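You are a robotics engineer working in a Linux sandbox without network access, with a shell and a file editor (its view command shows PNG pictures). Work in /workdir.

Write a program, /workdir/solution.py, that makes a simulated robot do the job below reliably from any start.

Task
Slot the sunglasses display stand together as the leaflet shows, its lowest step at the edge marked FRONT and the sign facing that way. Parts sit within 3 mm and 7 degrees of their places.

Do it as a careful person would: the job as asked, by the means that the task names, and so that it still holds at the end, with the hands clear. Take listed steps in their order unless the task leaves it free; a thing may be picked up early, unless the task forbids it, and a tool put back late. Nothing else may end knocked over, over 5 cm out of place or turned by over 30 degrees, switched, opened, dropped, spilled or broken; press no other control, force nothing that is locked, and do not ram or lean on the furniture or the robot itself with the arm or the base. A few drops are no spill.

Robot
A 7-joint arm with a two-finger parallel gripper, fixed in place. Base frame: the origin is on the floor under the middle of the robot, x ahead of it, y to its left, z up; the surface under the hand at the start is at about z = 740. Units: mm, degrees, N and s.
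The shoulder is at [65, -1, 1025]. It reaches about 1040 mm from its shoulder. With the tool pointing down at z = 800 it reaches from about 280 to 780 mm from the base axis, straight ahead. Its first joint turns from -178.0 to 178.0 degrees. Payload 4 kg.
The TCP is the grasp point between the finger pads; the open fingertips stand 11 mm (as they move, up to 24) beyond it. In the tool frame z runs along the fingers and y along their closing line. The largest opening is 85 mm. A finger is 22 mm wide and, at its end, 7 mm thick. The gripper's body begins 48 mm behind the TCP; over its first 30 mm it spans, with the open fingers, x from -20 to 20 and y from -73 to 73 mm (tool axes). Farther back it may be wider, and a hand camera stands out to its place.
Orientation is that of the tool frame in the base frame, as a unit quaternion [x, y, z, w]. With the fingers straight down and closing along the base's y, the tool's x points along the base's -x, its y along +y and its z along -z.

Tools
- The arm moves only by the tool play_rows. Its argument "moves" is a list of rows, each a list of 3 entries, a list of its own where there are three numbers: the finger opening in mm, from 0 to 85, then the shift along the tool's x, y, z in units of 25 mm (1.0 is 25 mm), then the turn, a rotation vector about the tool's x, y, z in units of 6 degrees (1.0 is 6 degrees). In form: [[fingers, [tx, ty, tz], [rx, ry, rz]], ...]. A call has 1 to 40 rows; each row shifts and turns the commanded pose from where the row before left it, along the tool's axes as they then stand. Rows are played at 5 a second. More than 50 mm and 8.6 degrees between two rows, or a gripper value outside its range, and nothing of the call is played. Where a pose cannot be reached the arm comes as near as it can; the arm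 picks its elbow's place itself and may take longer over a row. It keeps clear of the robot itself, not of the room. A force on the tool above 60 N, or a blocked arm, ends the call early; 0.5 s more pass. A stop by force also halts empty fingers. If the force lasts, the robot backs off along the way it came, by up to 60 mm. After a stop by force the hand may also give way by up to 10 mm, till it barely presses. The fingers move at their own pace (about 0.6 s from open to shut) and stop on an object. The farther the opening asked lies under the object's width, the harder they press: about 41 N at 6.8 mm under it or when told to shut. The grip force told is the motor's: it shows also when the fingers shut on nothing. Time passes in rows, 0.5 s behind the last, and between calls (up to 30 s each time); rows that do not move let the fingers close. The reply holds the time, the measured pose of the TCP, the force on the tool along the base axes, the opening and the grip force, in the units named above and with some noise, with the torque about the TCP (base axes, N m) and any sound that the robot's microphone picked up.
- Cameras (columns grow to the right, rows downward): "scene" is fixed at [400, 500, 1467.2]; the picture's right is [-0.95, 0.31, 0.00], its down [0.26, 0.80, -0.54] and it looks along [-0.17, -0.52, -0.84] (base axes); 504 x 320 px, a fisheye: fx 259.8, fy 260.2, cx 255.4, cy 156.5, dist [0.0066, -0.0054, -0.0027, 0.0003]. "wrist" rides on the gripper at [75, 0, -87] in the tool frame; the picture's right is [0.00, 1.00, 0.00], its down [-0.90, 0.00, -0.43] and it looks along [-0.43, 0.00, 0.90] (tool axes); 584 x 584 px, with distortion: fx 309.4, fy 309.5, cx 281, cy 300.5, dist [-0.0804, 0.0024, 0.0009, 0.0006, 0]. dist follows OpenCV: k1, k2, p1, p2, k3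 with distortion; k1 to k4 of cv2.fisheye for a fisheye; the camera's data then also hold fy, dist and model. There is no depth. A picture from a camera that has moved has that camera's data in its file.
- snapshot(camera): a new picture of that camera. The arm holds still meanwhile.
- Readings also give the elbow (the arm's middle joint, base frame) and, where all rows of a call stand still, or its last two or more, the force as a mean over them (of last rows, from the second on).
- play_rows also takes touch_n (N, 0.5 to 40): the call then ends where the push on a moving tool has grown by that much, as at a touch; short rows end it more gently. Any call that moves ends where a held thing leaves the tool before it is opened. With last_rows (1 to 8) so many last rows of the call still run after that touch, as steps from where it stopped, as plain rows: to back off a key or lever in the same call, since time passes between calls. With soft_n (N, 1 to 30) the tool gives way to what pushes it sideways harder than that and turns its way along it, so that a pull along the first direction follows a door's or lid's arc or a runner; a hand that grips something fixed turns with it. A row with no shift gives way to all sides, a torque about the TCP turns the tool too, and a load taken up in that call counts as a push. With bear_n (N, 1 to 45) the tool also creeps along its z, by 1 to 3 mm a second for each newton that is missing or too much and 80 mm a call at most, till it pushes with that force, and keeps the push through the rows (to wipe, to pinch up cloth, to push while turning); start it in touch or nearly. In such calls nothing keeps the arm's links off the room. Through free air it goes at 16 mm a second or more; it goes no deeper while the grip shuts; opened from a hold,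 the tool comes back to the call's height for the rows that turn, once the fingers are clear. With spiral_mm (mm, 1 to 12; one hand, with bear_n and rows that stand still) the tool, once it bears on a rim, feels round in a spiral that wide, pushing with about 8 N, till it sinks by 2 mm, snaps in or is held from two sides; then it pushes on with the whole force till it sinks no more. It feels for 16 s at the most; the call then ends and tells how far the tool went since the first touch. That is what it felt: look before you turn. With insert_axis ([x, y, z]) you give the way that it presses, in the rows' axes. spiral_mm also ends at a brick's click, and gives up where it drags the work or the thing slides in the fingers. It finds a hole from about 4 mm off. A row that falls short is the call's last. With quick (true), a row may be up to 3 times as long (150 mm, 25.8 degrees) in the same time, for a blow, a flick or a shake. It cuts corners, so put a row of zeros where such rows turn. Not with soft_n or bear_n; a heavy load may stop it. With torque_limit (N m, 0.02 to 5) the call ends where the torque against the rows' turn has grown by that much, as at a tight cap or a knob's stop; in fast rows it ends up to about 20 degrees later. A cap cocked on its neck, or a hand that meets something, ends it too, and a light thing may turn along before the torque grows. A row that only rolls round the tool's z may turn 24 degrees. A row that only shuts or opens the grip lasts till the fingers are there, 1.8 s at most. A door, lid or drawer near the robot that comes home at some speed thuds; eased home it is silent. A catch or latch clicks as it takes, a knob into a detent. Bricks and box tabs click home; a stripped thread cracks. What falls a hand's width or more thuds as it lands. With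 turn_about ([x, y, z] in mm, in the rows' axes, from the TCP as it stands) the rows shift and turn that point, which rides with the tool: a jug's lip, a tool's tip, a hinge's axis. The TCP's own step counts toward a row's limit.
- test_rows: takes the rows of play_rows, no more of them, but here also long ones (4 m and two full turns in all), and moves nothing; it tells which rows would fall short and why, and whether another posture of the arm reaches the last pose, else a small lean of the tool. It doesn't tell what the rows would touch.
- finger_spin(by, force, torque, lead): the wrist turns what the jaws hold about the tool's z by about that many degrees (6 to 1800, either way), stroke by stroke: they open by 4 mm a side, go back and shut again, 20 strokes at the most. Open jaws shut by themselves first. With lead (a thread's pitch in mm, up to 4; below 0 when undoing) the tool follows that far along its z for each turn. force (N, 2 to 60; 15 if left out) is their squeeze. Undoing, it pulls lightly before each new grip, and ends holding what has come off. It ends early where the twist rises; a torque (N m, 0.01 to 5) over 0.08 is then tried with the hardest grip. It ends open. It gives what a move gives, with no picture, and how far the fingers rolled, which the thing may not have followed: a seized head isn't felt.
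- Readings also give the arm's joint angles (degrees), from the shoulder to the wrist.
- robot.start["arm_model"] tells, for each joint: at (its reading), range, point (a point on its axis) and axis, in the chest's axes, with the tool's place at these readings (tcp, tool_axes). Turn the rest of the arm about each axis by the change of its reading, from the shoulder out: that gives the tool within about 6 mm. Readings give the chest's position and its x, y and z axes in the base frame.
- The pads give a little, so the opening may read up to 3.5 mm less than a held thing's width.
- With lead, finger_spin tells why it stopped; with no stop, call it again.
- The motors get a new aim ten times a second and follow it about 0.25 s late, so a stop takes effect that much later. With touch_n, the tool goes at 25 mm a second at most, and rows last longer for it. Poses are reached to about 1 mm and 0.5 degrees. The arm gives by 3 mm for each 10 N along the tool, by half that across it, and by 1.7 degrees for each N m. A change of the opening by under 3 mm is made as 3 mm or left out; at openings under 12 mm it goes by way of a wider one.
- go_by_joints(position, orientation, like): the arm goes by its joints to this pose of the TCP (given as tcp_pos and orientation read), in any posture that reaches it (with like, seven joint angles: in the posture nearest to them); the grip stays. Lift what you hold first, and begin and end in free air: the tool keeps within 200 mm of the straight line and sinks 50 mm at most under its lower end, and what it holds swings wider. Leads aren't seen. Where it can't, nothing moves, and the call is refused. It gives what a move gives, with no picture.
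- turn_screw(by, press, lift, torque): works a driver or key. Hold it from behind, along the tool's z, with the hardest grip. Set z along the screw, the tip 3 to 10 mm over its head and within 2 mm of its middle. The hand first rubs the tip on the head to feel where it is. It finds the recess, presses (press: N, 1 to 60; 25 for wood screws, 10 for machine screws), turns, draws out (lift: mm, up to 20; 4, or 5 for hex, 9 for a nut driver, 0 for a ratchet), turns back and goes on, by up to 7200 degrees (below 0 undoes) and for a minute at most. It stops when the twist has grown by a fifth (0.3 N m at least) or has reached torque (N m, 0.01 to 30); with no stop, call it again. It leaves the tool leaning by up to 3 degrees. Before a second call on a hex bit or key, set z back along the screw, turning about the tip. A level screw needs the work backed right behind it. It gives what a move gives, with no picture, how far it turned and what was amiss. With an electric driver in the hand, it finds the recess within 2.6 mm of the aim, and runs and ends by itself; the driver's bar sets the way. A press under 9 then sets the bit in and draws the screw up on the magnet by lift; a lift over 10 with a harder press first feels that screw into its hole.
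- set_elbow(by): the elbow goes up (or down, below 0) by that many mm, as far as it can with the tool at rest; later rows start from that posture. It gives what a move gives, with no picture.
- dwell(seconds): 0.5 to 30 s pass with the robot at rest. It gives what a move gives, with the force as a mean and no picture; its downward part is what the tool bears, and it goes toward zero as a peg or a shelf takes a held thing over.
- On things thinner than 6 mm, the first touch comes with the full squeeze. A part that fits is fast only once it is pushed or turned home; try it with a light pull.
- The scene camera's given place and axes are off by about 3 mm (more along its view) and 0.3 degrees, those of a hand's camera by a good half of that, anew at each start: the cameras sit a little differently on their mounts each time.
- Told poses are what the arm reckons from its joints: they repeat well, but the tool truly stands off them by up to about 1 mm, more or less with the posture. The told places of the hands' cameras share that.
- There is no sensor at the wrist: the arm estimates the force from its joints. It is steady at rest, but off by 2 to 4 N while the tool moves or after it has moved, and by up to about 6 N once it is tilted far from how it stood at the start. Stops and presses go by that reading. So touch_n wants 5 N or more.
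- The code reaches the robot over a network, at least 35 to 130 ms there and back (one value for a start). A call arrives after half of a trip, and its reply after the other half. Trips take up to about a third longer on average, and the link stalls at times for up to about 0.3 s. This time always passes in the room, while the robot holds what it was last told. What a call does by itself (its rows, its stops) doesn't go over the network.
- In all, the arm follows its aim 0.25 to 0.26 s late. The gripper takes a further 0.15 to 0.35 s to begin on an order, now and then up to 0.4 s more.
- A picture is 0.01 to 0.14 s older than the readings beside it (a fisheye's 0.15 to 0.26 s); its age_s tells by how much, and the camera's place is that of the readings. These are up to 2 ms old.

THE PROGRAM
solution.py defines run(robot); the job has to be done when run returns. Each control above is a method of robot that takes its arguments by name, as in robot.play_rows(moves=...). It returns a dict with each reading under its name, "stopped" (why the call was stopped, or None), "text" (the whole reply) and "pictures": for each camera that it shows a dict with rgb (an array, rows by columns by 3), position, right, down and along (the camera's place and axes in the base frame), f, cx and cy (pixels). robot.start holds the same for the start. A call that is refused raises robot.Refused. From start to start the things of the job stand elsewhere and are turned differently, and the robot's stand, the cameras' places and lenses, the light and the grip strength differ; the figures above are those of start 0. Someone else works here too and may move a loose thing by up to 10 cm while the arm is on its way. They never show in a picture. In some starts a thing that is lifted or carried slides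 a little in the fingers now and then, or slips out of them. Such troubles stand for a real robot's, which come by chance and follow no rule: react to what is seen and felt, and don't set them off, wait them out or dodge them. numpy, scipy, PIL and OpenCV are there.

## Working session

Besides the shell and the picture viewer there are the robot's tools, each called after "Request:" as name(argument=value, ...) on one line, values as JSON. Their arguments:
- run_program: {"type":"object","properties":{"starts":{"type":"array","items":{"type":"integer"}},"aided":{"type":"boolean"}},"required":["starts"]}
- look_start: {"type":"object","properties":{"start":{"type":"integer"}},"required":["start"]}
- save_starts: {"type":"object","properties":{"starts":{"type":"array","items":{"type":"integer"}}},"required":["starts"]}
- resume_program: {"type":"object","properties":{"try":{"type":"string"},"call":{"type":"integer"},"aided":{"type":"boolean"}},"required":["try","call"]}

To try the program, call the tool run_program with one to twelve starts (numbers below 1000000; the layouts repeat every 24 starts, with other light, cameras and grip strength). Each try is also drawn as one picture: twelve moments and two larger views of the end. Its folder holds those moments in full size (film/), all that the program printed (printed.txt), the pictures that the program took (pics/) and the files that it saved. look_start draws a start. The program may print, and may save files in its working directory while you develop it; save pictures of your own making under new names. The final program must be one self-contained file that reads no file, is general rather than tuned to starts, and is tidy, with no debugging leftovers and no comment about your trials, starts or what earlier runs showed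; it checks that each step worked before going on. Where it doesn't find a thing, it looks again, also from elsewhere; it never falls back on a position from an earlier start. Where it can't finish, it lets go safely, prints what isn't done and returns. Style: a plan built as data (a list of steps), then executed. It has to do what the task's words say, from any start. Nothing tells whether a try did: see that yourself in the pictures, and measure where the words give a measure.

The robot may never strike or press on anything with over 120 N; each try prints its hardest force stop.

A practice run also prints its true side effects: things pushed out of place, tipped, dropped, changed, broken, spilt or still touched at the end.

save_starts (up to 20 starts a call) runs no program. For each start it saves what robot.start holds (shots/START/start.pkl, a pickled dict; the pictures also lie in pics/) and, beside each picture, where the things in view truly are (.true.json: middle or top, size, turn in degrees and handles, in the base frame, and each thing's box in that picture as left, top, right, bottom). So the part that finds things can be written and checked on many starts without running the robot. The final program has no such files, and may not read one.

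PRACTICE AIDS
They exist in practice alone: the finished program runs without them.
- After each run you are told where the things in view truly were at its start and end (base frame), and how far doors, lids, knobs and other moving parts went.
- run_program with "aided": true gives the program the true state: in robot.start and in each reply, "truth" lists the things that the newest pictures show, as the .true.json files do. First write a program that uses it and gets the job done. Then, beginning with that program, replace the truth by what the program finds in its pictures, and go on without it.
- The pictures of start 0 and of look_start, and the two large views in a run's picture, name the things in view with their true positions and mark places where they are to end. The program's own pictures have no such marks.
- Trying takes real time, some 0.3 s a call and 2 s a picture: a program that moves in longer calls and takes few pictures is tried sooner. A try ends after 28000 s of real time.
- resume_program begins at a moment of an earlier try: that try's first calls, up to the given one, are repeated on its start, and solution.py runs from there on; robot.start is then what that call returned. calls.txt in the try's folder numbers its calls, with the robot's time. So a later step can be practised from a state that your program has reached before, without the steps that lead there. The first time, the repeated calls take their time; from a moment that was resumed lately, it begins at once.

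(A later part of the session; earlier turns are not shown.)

```bash
cd /workdir; ls; wc -l src/*; cat dev/mk.sh; cat src/00_head.py src/10_geometry.py src/20_kit.py
```

```text
dev
pics
runs
shots
solution.py
src
src_v1
src_v2
src_v3
start0
    19 src/00_head.py
   194 src/10_geometry.py
   168 src/20_kit.py
   192 src/30_vision.py
   248 src/35_finding.py
   157 src/40_arm.py
    95 src/45_plan.py
   190 src/50_scene.py
   236 src/55_moves.py
   444 src/60_survey.py
   269 src/70_job.py
  2212 total
#!/bin/bash
# mk.sh [final | drop indices, e.g. 0 3 8] [upto=N]
cd /workdir
python3 - "$@" <<'Q'
import glob,sys
s='\n\n\n'.join(open(f).read().strip('\n') for f in sorted(glob.glob('src/*.py')))+'\n'
if 'final' not in sys.argv:
    s+='\n_DROPS=%r\n'%[int(a) for a in sys.argv[1:] if a.isdigit()]
    s+=''.join('PLAN_%s\n'%a for a in sys.argv[1:] if '=' in a)+open('dev/debug.py').read()
open('solution.py','w').write(s); compile(s,'solution.py','exec'); print(len(s.split('\n')),'lines')
Q
"""Slots the sunglasses display stand together."""

import collections
import contextlib
import functools
import itertools

import cv2
import numpy as np
from scipy.ndimage import gaussian_filter1d, grey_dilation
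from scipy.sparse.csgraph import dijkstra
from scipy.spatial import ConvexHull
from scipy.spatial.transform import Rotation


class Trouble(Exception):
    """A step did not work out; it may be tried again."""


# ---------------------------------------------------------------- poses

X, Y, Z = np.eye(3)


def pose(shift=(0, 0, 0), turn=(0, 0, 0)):
    """A 4 x 4 pose from a shift (mm) and a rotation vector (degrees)."""
    out = np.eye(4)
    out[:3, :3] = cv2.Rodrigues(np.radians(np.array(turn, float)))[0]
    out[:3, 3] = shift
    return out


def flat(x, y, z, yaw=0.0):
    return pose((x, y, z), (0, 0, yaw))


HALF_TURN = flat(0, 0, 0, 180)


def pose_of(axes, origin):
    out = np.eye(4)
    out[:3, :3] = axes
    out[:3, 3] = origin
    return out


def inverse(frame):
    return pose_of(frame[:3, :3].T, -frame[:3, :3].T @ frame[:3, 3])


def apply(frame, points):
    return np.asarray(points, float) @ frame[:3, :3].T + frame[:3, 3]


def turn_of(frame):
    return Rotation.from_matrix(frame[:3, :3]).as_rotvec(degrees=True)


def yaw_of(vector):
    return float(np.degrees(np.arctan2(vector[1], vector[0])))


def heading(yaw):
    return np.array([np.cos(np.radians(yaw)), np.sin(np.radians(yaw)), 0.0])


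def wrap(angle):
    return (angle + 180.0) % 360.0 - 180.0


def unit(vector):
    return np.asarray(vector, float) / np.linalg.norm(vector)


def shifted(frame, shift):
    """The frame moved along the robot's base axes."""
    return pose_of(frame[:3, :3], frame[:3, 3] + shift)


def gap(one, other):
    """Distance (mm) and angle (degrees) between two poses, or arrays of them."""
    trace = (one[..., :3, :3] * other[..., :3, :3]).sum((-1, -2))
    return (np.linalg.norm(one[..., :3, 3] - other[..., :3, 3], axis=-1),
            np.degrees(np.arccos(np.clip((trace - 1) / 2, -1, 1))))


def way_length(one, other):
    distance, angle = gap(one, other)
    return distance + 3.0 * angle


def between(one, other, share):
    turn = turn_of(inverse(one) @ other) * share
    return shifted(one @ pose(turn=turn), (other[:3, 3] - one[:3, 3]) * share)


def hand_pose(position, yaw, lean=0.0):
    """Fingers down, camera toward yaw; lean swings the fingertips toward the camera's side."""
    return flat(*position, yaw) @ pose(turn=(180, 0, 0)) @ pose(turn=(0, lean, 0))


# ---------------------------------------------------------------- shapes

def box(xs, ys, zs):
    """A convex solid as its corners."""
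    return np.array(list(itertools.product(xs, ys, zs)), float)


def prism(outline, half):
    """A convex solid from an outline in x and z, half thick to either side."""
    return np.array([(x, y, z) for x, z in outline for y in (-half, half)], float)


def mirrored(outline):
    return list(outline) + [(-x, z) for x, z in reversed(outline)]


def ring(points):
    return list(zip(points, list(points[1:]) + [points[0]]))


def arc(centre, radius, first, last, steps=4):
    angles = np.radians(np.linspace(first, last, steps + 1))
    return [(centre[0] + radius * np.cos(a), centre[1] + radius * np.sin(a)) for a in angles]


def plate_edges(outline, half, across=()):
    """The edges round both faces of a plate, and those across it at the given corners."""
    rims = [ring([(x, y, z) for x, z in outline]) for y in (-half, half)]
    return rims[0] + rims[1] + [((x, -half, z), (x, half, z)) for x, z in across]


class Shape:
    """A rigid thing: points along the edges that a camera sees, and convex solids."""

    def __init__(self, edges, solids, spacing=3.0):
        points, tangents = [np.zeros((0, 3))], [np.zeros((0, 3))]
        for first, last in np.array(edges, float).reshape(-1, 2, 3):
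            length = np.linalg.norm(last - first)
            if length > 3.5:
                count = max(int(length / spacing), 4 if length > 5.5 else 1)
                along = 1.3 + (length - 2.6) * (np.arange(count) + 0.5) / count
                points.append(first + np.outer(along, unit(last - first)))
                tangents.append(np.tile(unit(last - first), (count, 1)))
        self.points, self.tangents = np.vstack(points), np.vstack(tangents)
        self.solids = solids
        faces = [np.unique(ConvexHull(s).equations.round(6), axis=0) for s in solids]
        most = max(len(f) for f in faces)
        self.faces = np.array([np.vstack([f] + [f[:1]] * (most - len(f))) for f in faces])
        self.corners = np.vstack(solids)
        self.low, self.high = self.corners.min(0), self.corners.max(0)
        self.middle = (self.low + self.high) / 2
        self.radius = np.linalg.norm(self.corners - self.middle, axis=1).max()

    def skin(self):
        """Points along the edges of the solids."""
        points = [self.corners]
        for solid, faces in zip(self.solids, self.faces):
            on = np.abs(solid @ faces[:, :3].T + faces[:, 3]) < 1e-2
            on = on[:, np.unique(faces, axis=0, return_index=True)[1]]
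            for i, j in itertools.combinations(range(len(solid)), 2):
                if (on[i] & on[j]).sum() > 1:
                    length = np.linalg.norm(solid[i] - solid[j])
                    points.append(np.linspace(solid[i], solid[j], min(int(length / 5), 30) + 2)[1:-1])
        return np.vstack(points)

    def nearness(self, points, limit):
        """The least distance of any of the points from the shape, up to the limit."""
        near = points[((points > self.low - limit) & (points < self.high + limit)).all(1)]
        return min(self.distance(near).min(), limit) if len(near) else limit

    def heights(self, points):
        return np.tensordot(points, self.faces[..., :3], (-1, -1)) + self.faces[..., 3]

    def distance(self, points):
        """How far points lie outside the shape, at least; below 0 inside."""
        return self.heights(points).max(-1).min(-1)

    def hides(self, points, eye, margin):
        """Which points are hidden from the eye by the shape, grown by the margin."""
        start, end = self.heights(points) - margin, self.heights(eye) - margin
        cut = start / np.where(np.abs(start - end) < 1e-9, 1e-9, start - end)
        enters = np.where(start > 0, np.where(end > 0, 2.0, cut), 0.0).max(-1)
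        leaves = np.where((end > 0) & (start <= 0), cut, 1.0).min(-1)
        return (enters < leaves).any(-1)


class Plate(Shape):
    """A flat shape in x and z, with points spread evenly over its face."""

    def __init__(self, outline, half, across, solids, holes=()):
        rims = [edge for hole in holes for edge in plate_edges(hole, half)]
        super().__init__(plate_edges(outline, half, across) + rims, solids)
        counts = np.arange(170) + 0.5
        spread = np.c_[counts / len(counts), np.full(len(counts), 0.5), counts * 0.618034 % 1]
        contours = [np.array(contour, np.float32) for contour in (outline, *holes)]
        self.face = np.array([
            (x, y, z) for x, y, z in self.low + spread * (self.high - self.low)
            if sum(cv2.pointPolygonTest(contour, (x, z), False) > 0 for contour in contours) == 1])


def clearance(shape, place, others, limit, least=-np.inf):
    """The room between a shape and other things (shape, pose), exact between least and limit."""
    for other, where in others:
        if limit < least:
            break
        relative = inverse(where) @ place
        middle = apply(relative, shape.middle)
        if np.linalg.norm(middle - middle.clip(other.low, other.high)) < shape.radius + limit:
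            limit = other.nearness(apply(relative, shape.skin), limit)
            limit = shape.nearness(apply(inverse(relative), other.skin), limit)
    return limit
# ---------------------------------------------------------------- the kit
# Each part's frame has x along its length, y through its thickness, z up from its foot.

TABLE_Z = 740.0
HALF = 3.0
BASE_TOP = 18.0
BOARD_TOP = 12.0
SPAN = 70.0
TAB = 13.2
STEPS = ((-78, -56, 53.5), (-34, -12, 91.5), (10, 32, 129.5), (54, 66, 171.5))
NOTCH_HALF = 3.6
SIDE_NOTCH = 14.0
CROSS_NOTCH = 16.0
SEAT = 22.0
REST_SLOT = 12.0
SIDE_FOOT = 6.6
CROSS_FOOT = -29.1

# A holder on a parts board: two pairs of blocks at -x and x, along a slot at y.
Holder = collections.namedtuple("Holder", "x y half height")
RAIL_HOLDERS = [Holder(50, y, 7, 10) for y in (-20, 38, 96)]
SIDE_HOLDERS = [Holder(45, y, 12, 22) for y in (5, 85)]
SIGN_HOLDERS = [Holder(50, -80, 7, 10)]


def make_base():
    corners = ((93, 76), (-93, 76), (-93, -76), (93, -76))
    outline = [p for k, c in enumerate(corners) for p in arc(c, 12, 90 * k, 90 * k + 90)]
    edges = ring([(x, y, BASE_TOP) for x, y in outline])
    for x, y in itertools.product((-SPAN, SPAN), (-45, 45)):
        edges += ring([(x + 3.6 * i, y + 18.7 * j, BASE_TOP)
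                       for i, j in ((-1, -1), (1, -1), (1, 1), (-1, 1))])
    return Shape(edges, [box((-105, 105), (-88, 88), (0, BASE_TOP))], 4.0)


def make_side():
    outline, across, solids = [], [], []
    ends = [first for first, _, _ in STEPS[1:]] + [78]
    for (first, notch, top), last in zip(STEPS, ends):
        floor, left, right = top - SIDE_NOTCH, notch - NOTCH_HALF, notch + NOTCH_HALF
        outline += [(first, top), (left - 1, top), (left, top - 3), (left, floor),
                    (right, floor), (right, top - 3), (right + 1, top), (last, top)]
        across += [(first, top), (left - 1, top), (right + 1, top)]
        solids += [box((first, left), (-HALF, HALF), (TAB, top)),
                   box((right, min(last + 1, 78)), (-HALF, HALF), (TAB, top)),
                   box((first, 78), (-HALF, HALF), (TAB, floor))]
    foot = [(78, TAB), (63, TAB), (63, 3), (61, 0), (29, 0), (27, 3), (27, TAB)]
    solids += [box((x - 18, x + 18), (-HALF, HALF), (0, TAB + 1)) for x in (-45, 45)]
    return Plate(outline + mirrored(foot), HALF, across + [(78, STEPS[-1][2])], solids,
                 [arc((36, 61), 20, 0, 360, 18)[:-1]])


def make_cross(height, radius, seat):
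    """A rail or the sign: a plate with two notches from below, and a seat on top or none."""
    left, right = SPAN - NOTCH_HALF, SPAN + NOTCH_HALF
    half = [(left - 1, 0), (left, 3), (left, CROSS_NOTCH), (right, CROSS_NOTCH), (right, 3),
            (right + 1, 0)] + arc((92 - radius, radius), radius, -90, 0, 2)
    half += arc((92 - radius, height - radius), radius, 0, 90, 3)
    across = [(92 - 0.03 * radius, height - 0.8 * radius)]
    if seat:
        half += [(13, height), (12, height - 2), (12, SEAT)]
        across += [(13, height)]
    top = [(92, height - radius), (92 - radius, height)]
    solids = [box((-left, left), (-HALF, HALF), (0, SEAT if seat else height))]
    for way in (-1, 1):
        inner = 12 if seat else 0
        solids += [prism([(way * x, z) for x, z in piece], HALF) for piece in (
            [(inner, height), (inner, CROSS_NOTCH), (92, CROSS_NOTCH)] + top,
            [(right, 0), (92 - radius, 0), (92, radius), (92, CROSS_NOTCH + 1), (right, CROSS_NOTCH + 1)])]
    return Plate(mirrored(half), HALF, mirrored(across), solids)


def make_rest():
    """A slotted block under a wedge that overhangs it a little; its two gables are flat."""
    half = [(10.2, 0), (10.2, 17.5), (10.9, 19.2), (4, 38.7), (2.8, 39.8)]
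    edges = plate_edges(mirrored(half), 9.75, mirrored([(10.8, 18.6), (3.5, 39.5)]))
    slot = mirrored([(9.75, 0), (3.9, 0), (3.4, 2), (3.4, REST_SLOT)])
    for x in (-10.2, 10.2):
        points = [(x, y, z) for y, z in slot]
        edges += list(zip(points, points[1:]))
    return Shape(edges, [prism(mirrored(half[:2] + [(10.2, 20)]), 9.75),
                         prism(mirrored([(10.3, 17.7)] + half[2:]), 9.75)], 2.0)


def make_board(holders):
    """A parts board with blocks that hold plates upright."""
    def rim(xs, ys, z):
        return ring([(xs[i], ys[j], z) for i, j in ((0, 0), (1, 0), (1, 1), (0, 1))])

    solids = [box((-125, 125), (-125, 125), (0, BOARD_TOP))]
    edges = rim((-125, 125), (-125, 125), BOARD_TOP)
    for (x, y, half, height), i, j in itertools.product(holders, (-1, 1), (-1, 1)):
        xs, ys = (i * x - half, i * x + half), (y + j * 3.6, y + j * 11.6)
        solids.append(box(xs, ys, (BOARD_TOP, BOARD_TOP + height)))
        edges += rim(xs, ys, BOARD_TOP + height)
    return Shape(edges, solids, 5.0)


def make_leaflet():
    """A folded sheet that stands like a tent; its frame lies in the middle of its front foot."""
    front = ring([(-210, 0, 0), (210, 0, 0), (210, 96, 265), (-210, 96, 265)])
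    tent = [(x, y, z) for x in (-210, 210) for y, z in ((0, 0), (96, 265), (193, 0))]
    return Shape(front, [np.array(tent, float)], 8.0)


def stance(shape, turn):
    """The pose in which a shape, so turned, rests on a level with its middle over the origin."""
    turned = pose(turn=turn)
    x, y, _ = apply(turned, shape.middle)
    return shifted(turned, (-x, -y, -apply(turned, shape.corners)[:, 2].min()))


LEAFLET = make_leaflet()
BASE = make_base()
SIDE = make_side()
RAIL = make_cross(30, 3, seat=True)
SIGN = make_cross(66, 5, seat=False)
REST = make_rest()
REST_STANCES = [stance(REST, turn) for turn in ((0, 0, 0), (90, 0, 0), (0, 90, 0), (0, 109, 0))]
RAIL_BOARD = make_board(RAIL_HOLDERS)
SIDE_BOARD = make_board(SIGN_HOLDERS + SIDE_HOLDERS)


# ---------------------------------------------------------------- the hand

MOUNT = pose_of(Rotation.from_matrix([[0, -0.9027, -0.4302], [1, 0, 0], [0, -0.4302, 0.9027]])
                .as_matrix(), (74.7, 1.55, -88.3))
PAD_LENGTH = 37.5


def fingertip(opening):
    """How far the fingertips stand beyond the TCP."""
    return min(np.sqrt(57.15 ** 2 - (opening / 2 - 4.9) ** 2) - 32.1, 24.0)


@functools.cache
def hand_shape(opening):
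    """The fingers, their links and the palm, with the rims of the pads as edges."""
    inner, tip = opening / 2, fingertip(opening)
    edges, solids = [], [box((-20, 20), (-40, 40), (-80, -48))]
    for way in (-1, 1):
        def piece(half, outline):
            return np.array([(x, way * y, z) for x in (-half, half) for y, z in outline])

        root = tip - PAD_LENGTH
        solids += [
            piece(11, [(inner, tip), (inner + 7, tip), (inner + 7, root), (inner, root)]),
            piece(8, [(inner, tip - 3), (inner + 12, tip - 3), (inner + 16, root), (inner, root)]),
            piece(19.5, [(inner + 1, root - 2), (inner + 15, root), (19, -70), (5, -70)]),
            piece(14, [(inner + 4, root), (inner + 30, root - 6), (inner + 33, root - 14),
                       (62 + inner / 4, -78), (10, -78)])]
        edges += ring([(x, way * inner, z) for x, z in ((11, root), (11, tip), (-11, tip), (-11, root))])
    return Shape(edges, solids, 2.0)


def drum(radius, zs):
    return np.array([(x, y, z) for x, y in arc((0, 0), radius, 0, 360, 10)[:-1] for z in zs])


HAND_BULK = [drum(43, (-78, -150)), drum(50, (-150, -350)),
             apply(MOUNT, box((-26, 26), (-26, 26), (-34, 4))),
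             box((30, 85), (-26, 26), (-150, -105)), box((30, 90), (-52, 52), (-215, -150))]


@functools.cache
def hand_hull(opening):
    """The whole hand, with its camera and the wrist behind it."""
    return Shape([], hand_shape(opening).solids + HAND_BULK)
```

```bash
cd /workdir; cat src/30_vision.py src/35_finding.py
```

```text
# ---------------------------------------------------------------- pictures

class View:
    """A picture, its lens and the camera's pose."""

    def __init__(self, picture, tool=None, opening=None):
        self.rgb = np.asarray(picture["rgb"], np.float32)
        axes = np.column_stack([picture[k] for k in ("right", "down", "along")])
        self.told = pose_of(Rotation.from_matrix(axes).as_matrix(), picture["position"])
        self.camera = self.told
        self.focal = np.array([picture["f"], picture.get("fy", picture["f"])])
        self.centre = np.array([picture["cx"], picture["cy"]])
        self.dist = np.array(picture["dist"], float)
        self.fisheye = picture.get("model") == "fisheye"
        self.tool, self.opening = tool, opening

    @property
    def eye(self):
        return self.camera[:3, 3]

    def lens(self, local):
        """Pixels of points given in the camera's frame."""
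        x, y, z = np.moveaxis(local, -1, 0)
        if self.fisheye:
            radius = np.hypot(x, y) + 1e-9
            angle = np.arctan2(radius, z)
            gain = angle * np.polyval(np.r_[self.dist[::-1], 1], angle ** 2) / radius
            u, v, ahead = x * gain, y * gain, angle < 1.5
        else:
            k1, k2, p1, p2, k3 = self.dist
            x, y = x / np.maximum(z, 1e-3), y / np.maximum(z, 1e-3)
            r2 = x * x + y * y
            gain = 1 + r2 * (k1 + r2 * (k2 + r2 * k3))
            u = x * gain + 2 * p1 * x * y + p2 * (r2 + 2 * x * x)
            v = y * gain + 2 * p2 * x * y + p1 * (r2 + 2 * y * y)
            ahead = (z > 1) & (r2 < 3.2)
        return np.where(ahead[..., None], np.stack([u, v], -1) * self.focal + self.centre, -1e4)

    def project(self, points):
        return self.lens(apply(inverse(self.camera), points))

    def rays(self, pixels):
        """Unit directions, in base axes, through pixels of the wrist camera."""
        matrix = np.array([[self.focal[0], 0, self.centre[0]],
                           [0, self.focal[1], self.centre[1]], [0, 0, 1]])
        plain = cv2.undistortPoints(np.asarray(pixels, float).reshape(-1, 1, 2), matrix, self.dist)
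        local = np.c_[plain[:, 0], np.ones(len(plain))]
        return local / np.linalg.norm(local, axis=1, keepdims=True) @ self.camera[:3, :3].T

    def on_level(self, pixels, z):
        rays = self.rays(pixels)
        return self.eye + rays * ((z - self.eye[2]) / np.minimum(rays[:, 2], -1e-3))[:, None]

    def inside(self, pixels, border=3):
        size = np.array(self.rgb.shape[1::-1])
        return ((pixels > border) & (pixels < size - 1 - border)).all(-1)

    def sample(self, image, pixels, beyond=None):
        """Values of an image at pixels, which are an array of rows by columns by 2."""
        border = cv2.BORDER_REPLICATE if beyond is None else cv2.BORDER_CONSTANT
        return cv2.remap(image, pixels.astype(np.float32), None, cv2.INTER_LINEAR,
                         borderMode=border, borderValue=beyond or 0)

    def unhidden(self, points, others):
        """Which points lie in the picture, clear of the other things (shape, pose, margin)."""
        seen = self.inside(self.project(points))
        for shape, place, margin in others:
            if seen.any():
                back = inverse(place)
                seen[seen] = ~shape.hides(apply(back, points[seen]), apply(back, self.eye), margin)
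        return seen


# ---------------------------------------------------------------- fitting shapes to edges

PROFILE_STEP = 0.5
FAINTEST_EDGE = 3.5


class Trace:
    """The edges that a view shows near those of a shape at a supposed pose."""

    def __init__(self, view, shape, place, others, reach):
        seen = view.unhidden(apply(place, shape.points), [(shape, place, -0.15)] + others)
        self.view, self.points = view, shape.points[seen]
        if not seen.any():
            return
        self.pixels = view.project(apply(place, self.points))
        along = view.project(apply(place, self.points + 0.5 * shape.tangents[seen])) - self.pixels
        length = np.linalg.norm(along, axis=1, keepdims=True) + 1e-9
        along /= length
        self.normals = along[:, ::-1] * (1, -1)
        self.weights = np.minimum(length[:, 0] / 0.35, 1.0)
        self.offsets = np.arange(-reach, reach + 0.01, PROFILE_STEP)
        line = self.pixels[:, None] + self.offsets[:, None] * self.normals[:, None]
        strips = [view.sample(view.rgb, line + k * along[:, None]) for k in (-1.5, 0.0, 1.5)]
        slope = gaussian_filter1d(sum(strips) / 3, 1.5, axis=1, order=1, mode="nearest")
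        self.slope = np.linalg.norm(slope, axis=2) / PROFILE_STEP
        sideways = gaussian_filter1d(strips[2] - strips[0], 1.5, axis=1, mode="nearest") / 3
        left, mid, right = self.slope[:, :-2], self.slope[:, 1:-1], self.slope[:, 2:]
        peak = (mid > left) & (mid >= right) & (mid > FAINTEST_EDGE)
        peak &= np.linalg.norm(sideways, axis=2)[:, 1:-1] < 0.6 * mid + 1.0
        vertex = 0.5 * (left - right) / np.minimum(left - 2 * mid + right, -1e-6)
        self.peaks = np.where(peak, self.offsets[1:-1] + vertex * PROFILE_STEP, 1e3)
        self.strength = np.where(peak, mid / (mid + 8.0), 0.0)

    def moves(self, local):
        """How far each point moves across its edge with the shape at this pose to the camera."""
        return ((self.view.lens(apply(local, self.points)) - self.pixels) * self.normals).sum(1)

    def nearest(self, moves):
        index = np.abs(self.peaks - moves[:, None]).argmin(1)[:, None]
        found = np.take_along_axis(self.peaks, index, 1)[:, 0]
        return found - moves, np.take_along_axis(self.strength, index, 1)[:, 0] * self.weights

    def scores(self, moves, blur):
        """For rows of moves, how well the points would lie on edges."""
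        size = 2 * int(2.5 * blur / PROFILE_STEP) + 1
        bell = ((np.arange(size) - size // 2) * PROFILE_STEP / blur) ** 2 / 2
        table = np.exp(grey_dilation(np.log(self.strength + 1e-4), structure=-bell[None]))
        table = np.pad(table * self.weights[:, None], ((0, 0), (1, 1)))
        index = np.rint((moves - self.offsets[0]) / PROFILE_STEP).astype(int)
        return table[np.arange(len(table)), index.clip(0, table.shape[1] - 1)].sum(1)


class Match:
    """The outcome of a fit: its values, the edge points in view and the share of them that matched.

    worst is that share among the edges that tell of a shift in the least supported direction.
    """

    def __init__(self, values, points=0, share=0.0, worst=0.0):
        self.values, self.points, self.share, self.worst = values, points, share, worst
        self.score, self.good = share + 0.5 * worst, False


def align(sights, model, doubt, search=True):
    """Finds the values that lay shapes on the edges in pictures.

    sights lists (view, shape, other things); model(values) gives each shape's pose to its
    camera; doubt is the standard deviation of each value about zero. The first three are a shift.
    """
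    doubt = np.asarray(doubt, float)
    free = np.flatnonzero(doubt > 0)
    values, random = np.zeros(len(doubt)), np.random.default_rng(0)

    def trace(reach):
        traces = [Trace(view, shape, view.camera @ local, others, reach)
                  for (view, shape, others), local in zip(sights, model(values))]
        used = [i for i, t in enumerate(traces) if len(t.points)]

        def moves(at):
            locals_ = model(at)
            return [traces[i].moves(locals_[i]) for i in used]

        nudged = [moves(values + 1e-3 * doubt * (np.arange(len(doubt)) == k)) for k in free]
        slopes = [np.column_stack(column) / 1e-3 for column in zip(*nudged)]
        return [traces[i] for i in used], slopes, moves

    for width in (1.0, 0.3) if search else ():
        traces, slopes, _ = trace(2)
        if not traces:
            return Match(values)
        sway = width * np.percentile(np.linalg.norm(np.vstack(slopes), axis=1), 80)
        traces, slopes, _ = trace(np.clip(np.ceil(3 * sway) + 4, 6, 70))
        best = np.zeros((1, len(free)))
        for scatter in (1.0, 0.45, 0.2, 0.1):
            tried = np.repeat(best, 1200 // len(best), axis=0)
            tried = np.vstack([best, tried + random.normal(0, width * scatter, tried.shape)])
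            blur = max(0.9, 0.35 * sway * scatter)
            score = sum(t.scores(tried @ s.T, blur) for t, s in zip(traces, slopes))
            score = score * (1 - 0.01 * ((tried + values[free] / doubt[free]) ** 2).sum(1))
            best = tried[np.argsort(-score)[:20]]
        values[free] += best[0] * doubt[free]

    for widths in ((2.0, 1.4, 1.0), (1.0, 0.7, 0.6, 0.6)):
        traces, slopes, moves = trace(6)
        if not traces:
            return Match(values)
        slope = np.vstack(slopes)
        for width in widths:
            miss, weight = np.hstack([t.nearest(m) for t, m in zip(traces, moves(values))])
            weight = weight * np.exp(-0.5 * (miss / (1.5 * width)) ** 2)
            known = slope.T @ (slope * weight[:, None]) + np.eye(len(free))
            step = np.linalg.solve(known, slope.T @ (weight * miss) - values[free] / doubt[free])
            values[free] += step * doubt[free]
    counts, matched = np.hstack([t.weights for t in traces]), np.abs(miss) < 1.2
    shifts = (slope / doubt[free])[:, free < 3]
    shifts /= np.sqrt((shifts ** 2).sum(1).mean())
    told, possible = (shifts.T @ (shifts * w[:, None]) + np.eye(shifts.shape[1]) for w in (counts * matched, counts))
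    worst = np.linalg.eigvals(np.linalg.solve(possible, told)).real.min()
    return Match(values, counts.sum(), counts[matched].sum() / counts.sum(), worst)
# ---------------------------------------------------------------- finding things by colour

# Ranges of log(red / green), log(green / blue) and log(green), each against the table's colour.
COLOURS = {
    "table": ((-0.13, 0.05), (-0.08, 0.12), (-0.9, 0.3)),
    "brown": ((0.2, 0.62), (-0.1, 0.25), (-1.4, -0.12)),
    "wood": ((0.1, 0.45), (0.09, 0.4), (-0.3, 2)),
    "white": ((0.03, 0.2), (-0.2, 0.06), (0.08, 2)),
    "cream": ((0.1, 0.26), (-0.2, 0.08), (-0.1, 2)),
    "teal": ((-2, -0.19), (-0.25, 0.3), (-3, 0.15)),
    "grey": ((0.06, 0.23), (-0.2, 0.1), (-4, -0.3)),
    "black": ((0.0, 0.45), (-0.2, 0.5), (-4, -1.1)),
    "red": ((0.66, 4), (-0.4, 0.7), (-2.0, 0.3)),
    "yellow": ((0.0, 0.62), (0.55, 5), (-1.0, 2)),
    "blue": ((-3, 0.05), (-3, -0.33), (-2, 0.4)),
}
CELL = 4.0


def level_points(z):
    x, y = np.meshgrid(np.arange(-400, 1100, CELL), np.arange(-900, 1100, CELL))
    return np.dstack([x, y, np.full(x.shape, z)])


class Palette:
    """Tells colours apart in any light, by comparing them with the green table."""

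    def __init__(self, view):
        red, green, blue = view.rgb.reshape(-1, 3).T
        table = (green > 1.03 * red) & (green > 1.03 * blue) & (green > 60) & (red > 0.7 * green)
        self.table = np.median(view.rgb.reshape(-1, 3)[table], axis=0) if table.mean() > 0.03 else None

    @functools.lru_cache(16)
    def tones(self, view):
        light = np.log((cv2.GaussianBlur(view.rgb, (0, 0), 0.7) + 4) / (self.table + 4))
        return cv2.merge([light[..., 0] - light[..., 1], light[..., 1] - light[..., 2], light[..., 1]])

    def mask(self, view, *colours):
        found = [cv2.inRange(self.tones(view), *np.array(COLOURS[c], float).T.copy()) for c in colours]
        return np.max(found, axis=0).astype(np.float32) / 255

    def share(self, view, points, *colours):
        """How many of the points show one of the colours."""
        return view.sample(self.mask(view, *colours), view.project(points)[None], 0).mean()

    def chart(self, views, colour, z):
        """Points of a level, and how much each shows the colour (1) or the bare table (-1)."""
        points = level_points(z)
        votes = np.array([view.sample(self.mask(view, colour) - self.mask(view, "table"),
                                      view.project(points), 0) for view in views])
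        return points, (votes.sum(0) / np.maximum(np.abs(votes).sum(0), 1)).astype(np.float32)


def find_patches(palette, views, colour, z, inner, outer, yaws, count=1, area=None):
    """The best places for a rectangle of a colour within a rectangle of bare table.

    The rectangles are given as their ranges of x and y; area tells which points may be a place.
    """
    points, chart = palette.chart(views, colour, z)
    half = int(np.hypot(*np.abs(outer).max(1)) / CELL) + 1
    cells = np.dstack(np.meshgrid(*[np.arange(-half, half + 1) * CELL] * 2))
    scores = []
    for yaw in yaws:
        local = cells @ flat(0, 0, 0, yaw)[:2, :2]
        core, whole = (((local > low) & (local < high)).all(-1)
                       for low, high in (np.transpose(inner), np.transpose(outer)))
        kernel = core / core.sum() - (whole & ~core) / (whole & ~core).sum()
        scores.append(cv2.filter2D(chart, -1, kernel, borderType=cv2.BORDER_CONSTANT))
    scores, places = np.array(scores) * (area(points) if area else 1), []
    for _ in range(count):
        turn, row, column = np.unravel_index(scores.argmax(), scores.shape)
        if scores[turn, row, column] > 0.85:
            places.append(flat(*points[row, column, :2], TABLE_Z, yaws[turn]))
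        scores[:, np.linalg.norm(points - points[row, column], axis=2) < 250] = 0
    return places


def table_extent(palette, views, frame):
    """The lowest and highest x and y of the table that the views show, in the given frame."""
    points = level_points(TABLE_Z)
    chart = np.max([view.sample(palette.mask(view, "table"), view.project(points), 0) for view in views], 0)
    bare = cv2.morphologyEx((chart > 0.5).astype(np.uint8), cv2.MORPH_OPEN, np.ones((7, 7)))
    _, labels, stats, _ = cv2.connectedComponentsWithStats(bare)
    large = 1 + np.flatnonzero(stats[1:, cv2.CC_STAT_AREA] > 0.1 * stats[1:, cv2.CC_STAT_AREA].max())
    local = apply(inverse(frame), points[np.isin(labels, large)])[:, :2]
    return np.percentile(local, (0.1, 99.9), axis=0)


class Blob:
    """A patch of one colour in a view, against which a convex outline can be tried."""

    def __init__(self, palette, view, pixels):
        self.view, self.area, self.centre = view, len(pixels), pixels.mean(0)
        self.point = view.on_level(self.centre, TABLE_Z + 18)[0]
        pad = int(np.sqrt(self.area)) + 8
        self.corner = np.maximum(pixels.min(0) - pad, 0)
        right, bottom = pixels.max(0) + pad
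        ground = palette.mask(view, "table") + 0.5 * palette.mask(view, "wood")
        self.worth = -ground[self.corner[1]:bottom, self.corner[0]:right]
        self.worth[tuple((pixels - self.corner).T[::-1])] = 1.0

    def outline(self, corners):
        return cv2.convexHull(self.view.project(corners).astype(np.float32))[:, 0]

    def score(self, corners):
        """1 where the outline of these corners covers the blob and no background."""
        inside = np.zeros(self.worth.shape, np.uint8)
        cv2.fillConvexPoly(inside, np.rint((self.outline(corners) - self.corner) * 16).astype(np.int32),
                           1, shift=4)
        return (self.worth[inside > 0].sum() - 0.15 * inside.sum()) / (0.85 * self.area)


def find_blob(palette, view, colour, size, allowed):
    """The patch of a colour that suits a thing of this size (square mm) at an allowed place."""
    mask = cv2.morphologyEx(palette.mask(view, colour).astype(np.uint8), cv2.MORPH_OPEN, np.ones((3, 3)))
    count, labels, stats, centres = cv2.connectedComponentsWithStats(cv2.dilate(mask, np.ones((5, 5))))
    for label in sorted(range(1, count), key=lambda k: -stats[k, cv2.CC_STAT_AREA])[:12]:
        point = view.on_level(centres[label], TABLE_Z + 18)[0]
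        pixels = np.argwhere((labels == label) & (mask > 0))[:, ::-1]
        area = len(pixels) * (apply(inverse(view.camera), point)[2] / view.focal[0]) ** 2
        if 0.2 * size < area < 2.5 * size and allowed(point):
            return Blob(palette, view, pixels)
    return None


def silhouette_places(blobs, shape, stances, levels):
    """Places of a convex thing whose outline fits the blobs, as (score, pose), the best first."""
    lead = max(blobs, key=lambda blob: blob.area)

    def score(place):
        corners = apply(place, shape.corners)
        return np.mean([blob.score(corners) for blob in blobs])

    def centred(stance, level, yaw):
        z = level + apply(stance, shape.corners)[:, 2].mean()
        target = lead.view.on_level(lead.centre, z)[0]
        place = flat(*target[:2], level, yaw) @ stance
        moments = cv2.moments(lead.outline(apply(place, shape.corners)))
        seen = np.array([moments["m10"], moments["m01"]]) / max(moments["m00"], 1e-6)
        return shifted(place, target - lead.view.on_level(seen, z)[0])

    def polished(place):
        best = score(place)
        for size in (4.0, 4.0, 2.0, 2.0, 1.0, 1.0):
            middle = pose(apply(place, shape.middle))
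            for step in size * np.vstack([np.eye(3), -np.eye(3)]):
                tried = middle @ flat(step[0], step[1], 0, 2.5 * step[2]) @ inverse(middle) @ place
                if (value := score(tried)) > best:
                    best, place = value, tried
        return best, place

    found = []
    for stance, level in itertools.product(stances, levels):
        places = [centred(stance, level, yaw) for yaw in range(0, 360, 15)]
        values = np.array([score(place) for place in places])
        peaks = np.flatnonzero((values >= np.roll(values, 1)) & (values >= np.roll(values, -1)))
        found += [polished(places[k]) for k in sorted(peaks, key=lambda k: -values[k])[:3]]
    return sorted(found, key=lambda item: -item[0])


class PlateSearch:
    """Seeks the poses of a plate that cover the most worth in the pixels of some views.

    It handles many poses at once, as their axes and middles. A pose is either free, as when the
    plate leans on something, or grounded: lying or standing on a level.
    """

    def __init__(self, views, worths, shape, levels, random):
        self.views, self.worths, self.shape = views, worths, shape
        self.levels, self.random = levels, random
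        self.face = (shape.face - shape.middle).astype(np.float32)
        patches = []
        for view, worth in zip(views, worths):
            own = (worth > 0.3).astype(np.uint8)
            count, labels = cv2.connectedComponents(cv2.dilate(own, np.ones((11, 11))))
            patches += [(view, np.argwhere(labels * own == label)[:, ::-1]) for label in range(1, count)]
        patches = [patch for patch in patches if len(patch[1]) > 100]
        self.patches = sorted(patches, key=lambda patch: -len(patch[1]))[:8]

    def scores(self, axes, middles):
        foot = middles[:, 2] + (axes[:, 2] @ self.face.T).min(1) - TABLE_Z
        total = -0.05 * np.maximum(-foot, 0) - 0.002 * np.maximum(foot - 25, 0)
        for view, worth in zip(self.views, self.worths):
            back = inverse(view.camera)
            turned, centre = (back[:3, :3] @ axes).astype(np.float32), apply(back, middles)
            distance = np.linalg.norm(centre, axis=1)
            facing = np.abs((turned[:, :, 1] * centre).sum(1)) / distance + HALF / self.shape.middle[2]
            pixels = view.lens(self.face @ turned.transpose(0, 2, 1) + centre[:, None].astype(np.float32))
            size = facing * ((view.eye[2] - TABLE_Z) / distance) ** 2
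            total += view.sample(worth, pixels, 0).mean(1) * size
        return total

    def leading(self, axes, middles, count):
        best = np.argsort(-self.scores(axes, middles))[:count]
        return axes[best], middles[best]

    def guesses(self, view, pixels, grounded, count=1000):
        """Poses in which the plate's length runs through two of the pixels."""
        def now_and_then(values, chance):
            return values * (random.random(count) < chance) * (not grounded)

        random = self.random
        quarters = random.integers(4, size=count)
        if grounded:
            levels = self.levels(view.on_level(pixels.mean(0), TABLE_Z + BOARD_TOP)[0])
            heights = random.choice(levels, count) + np.where(quarters % 2, HALF, self.shape.middle[2])
        else:
            heights = TABLE_Z + HALF + 140 * random.random(count) ** 2.5
        rises = now_and_then(random.normal(0, 20, count), 0.5)
        first, last = (view.on_level(random.choice(pixels, count), heights + way * rises) for way in (-1, 1))
        x, y, z = (last - first).T
        angles = np.c_[np.arctan2(y, x), np.arctan2(-z, np.hypot(x, y)),
                       quarters * np.pi / 2 + now_and_then(random.normal(0, 0.4, count), 0.6)]
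        spins = np.outer(now_and_then(random.uniform(-np.pi, np.pi, count), 0.3), Y)
        return (Rotation.from_euler("ZYX", angles) * Rotation.from_rotvec(spins)).as_matrix(), (first + last) / 2

    def climb(self, axes, middles, sizes, grounded, brood=24):
        """Improves each pose by random steps of falling size."""
        count = len(axes)
        for size in sizes:
            steps = self.random.normal(0, size, (count, brood, 6)) * self.random.random((count, brood, 6)) ** 1.5
            steps[:, 0] = 0
            axes, middles = np.repeat(axes, brood, 0), np.repeat(middles, brood, 0)
            steps = steps.reshape(-1, 2, 3) * ((1.5, 1, 1), (3, 1, 1)) @ axes.transpose(0, 2, 1)
            if grounded:
                steps *= ((1, 1, 0), (0, 0, 1))
            axes = Rotation.from_rotvec(steps[:, 1], degrees=True).as_matrix() @ axes
            middles = middles + steps[:, 0]
            best = np.arange(count) * brood + self.scores(axes, middles).reshape(count, brood).argmax(1)
            axes, middles = axes[best], middles[best]
        return axes, middles

    def places(self, grounded, count):
        """The best poses that differ from each other."""
        if not self.patches:
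            return []
        starts = [self.leading(*self.guesses(*patch, grounded), 6) for patch in self.patches]
        leads = [self.leading(*self.climb(*start, np.geomspace(25, 5, 12), grounded), 2) for start in starts]
        axes, middles = self.leading(*map(np.vstack, zip(*leads)), 8)
        flips = [pose(turn=180 * unit(axis))[:3, :3] for axis in (X, Y, Z, X - Z, X + Z)[:3 if grounded else 5]]
        axes = np.vstack([axes] + [axes[:2] @ flip for flip in flips])
        middles = np.vstack([middles] + [middles[:2]] * len(flips))
        axes, middles = self.climb(axes, middles, np.geomspace(16, 1.5, 28), grounded)
        found = []
        for place in map(pose_of, *self.leading(axes, middles, len(axes))):
            if all(max(gap(place, other)) > 5 for other in found):
                found.append(place)
        return [place @ pose(-self.shape.middle) for place in found[:count]]
```

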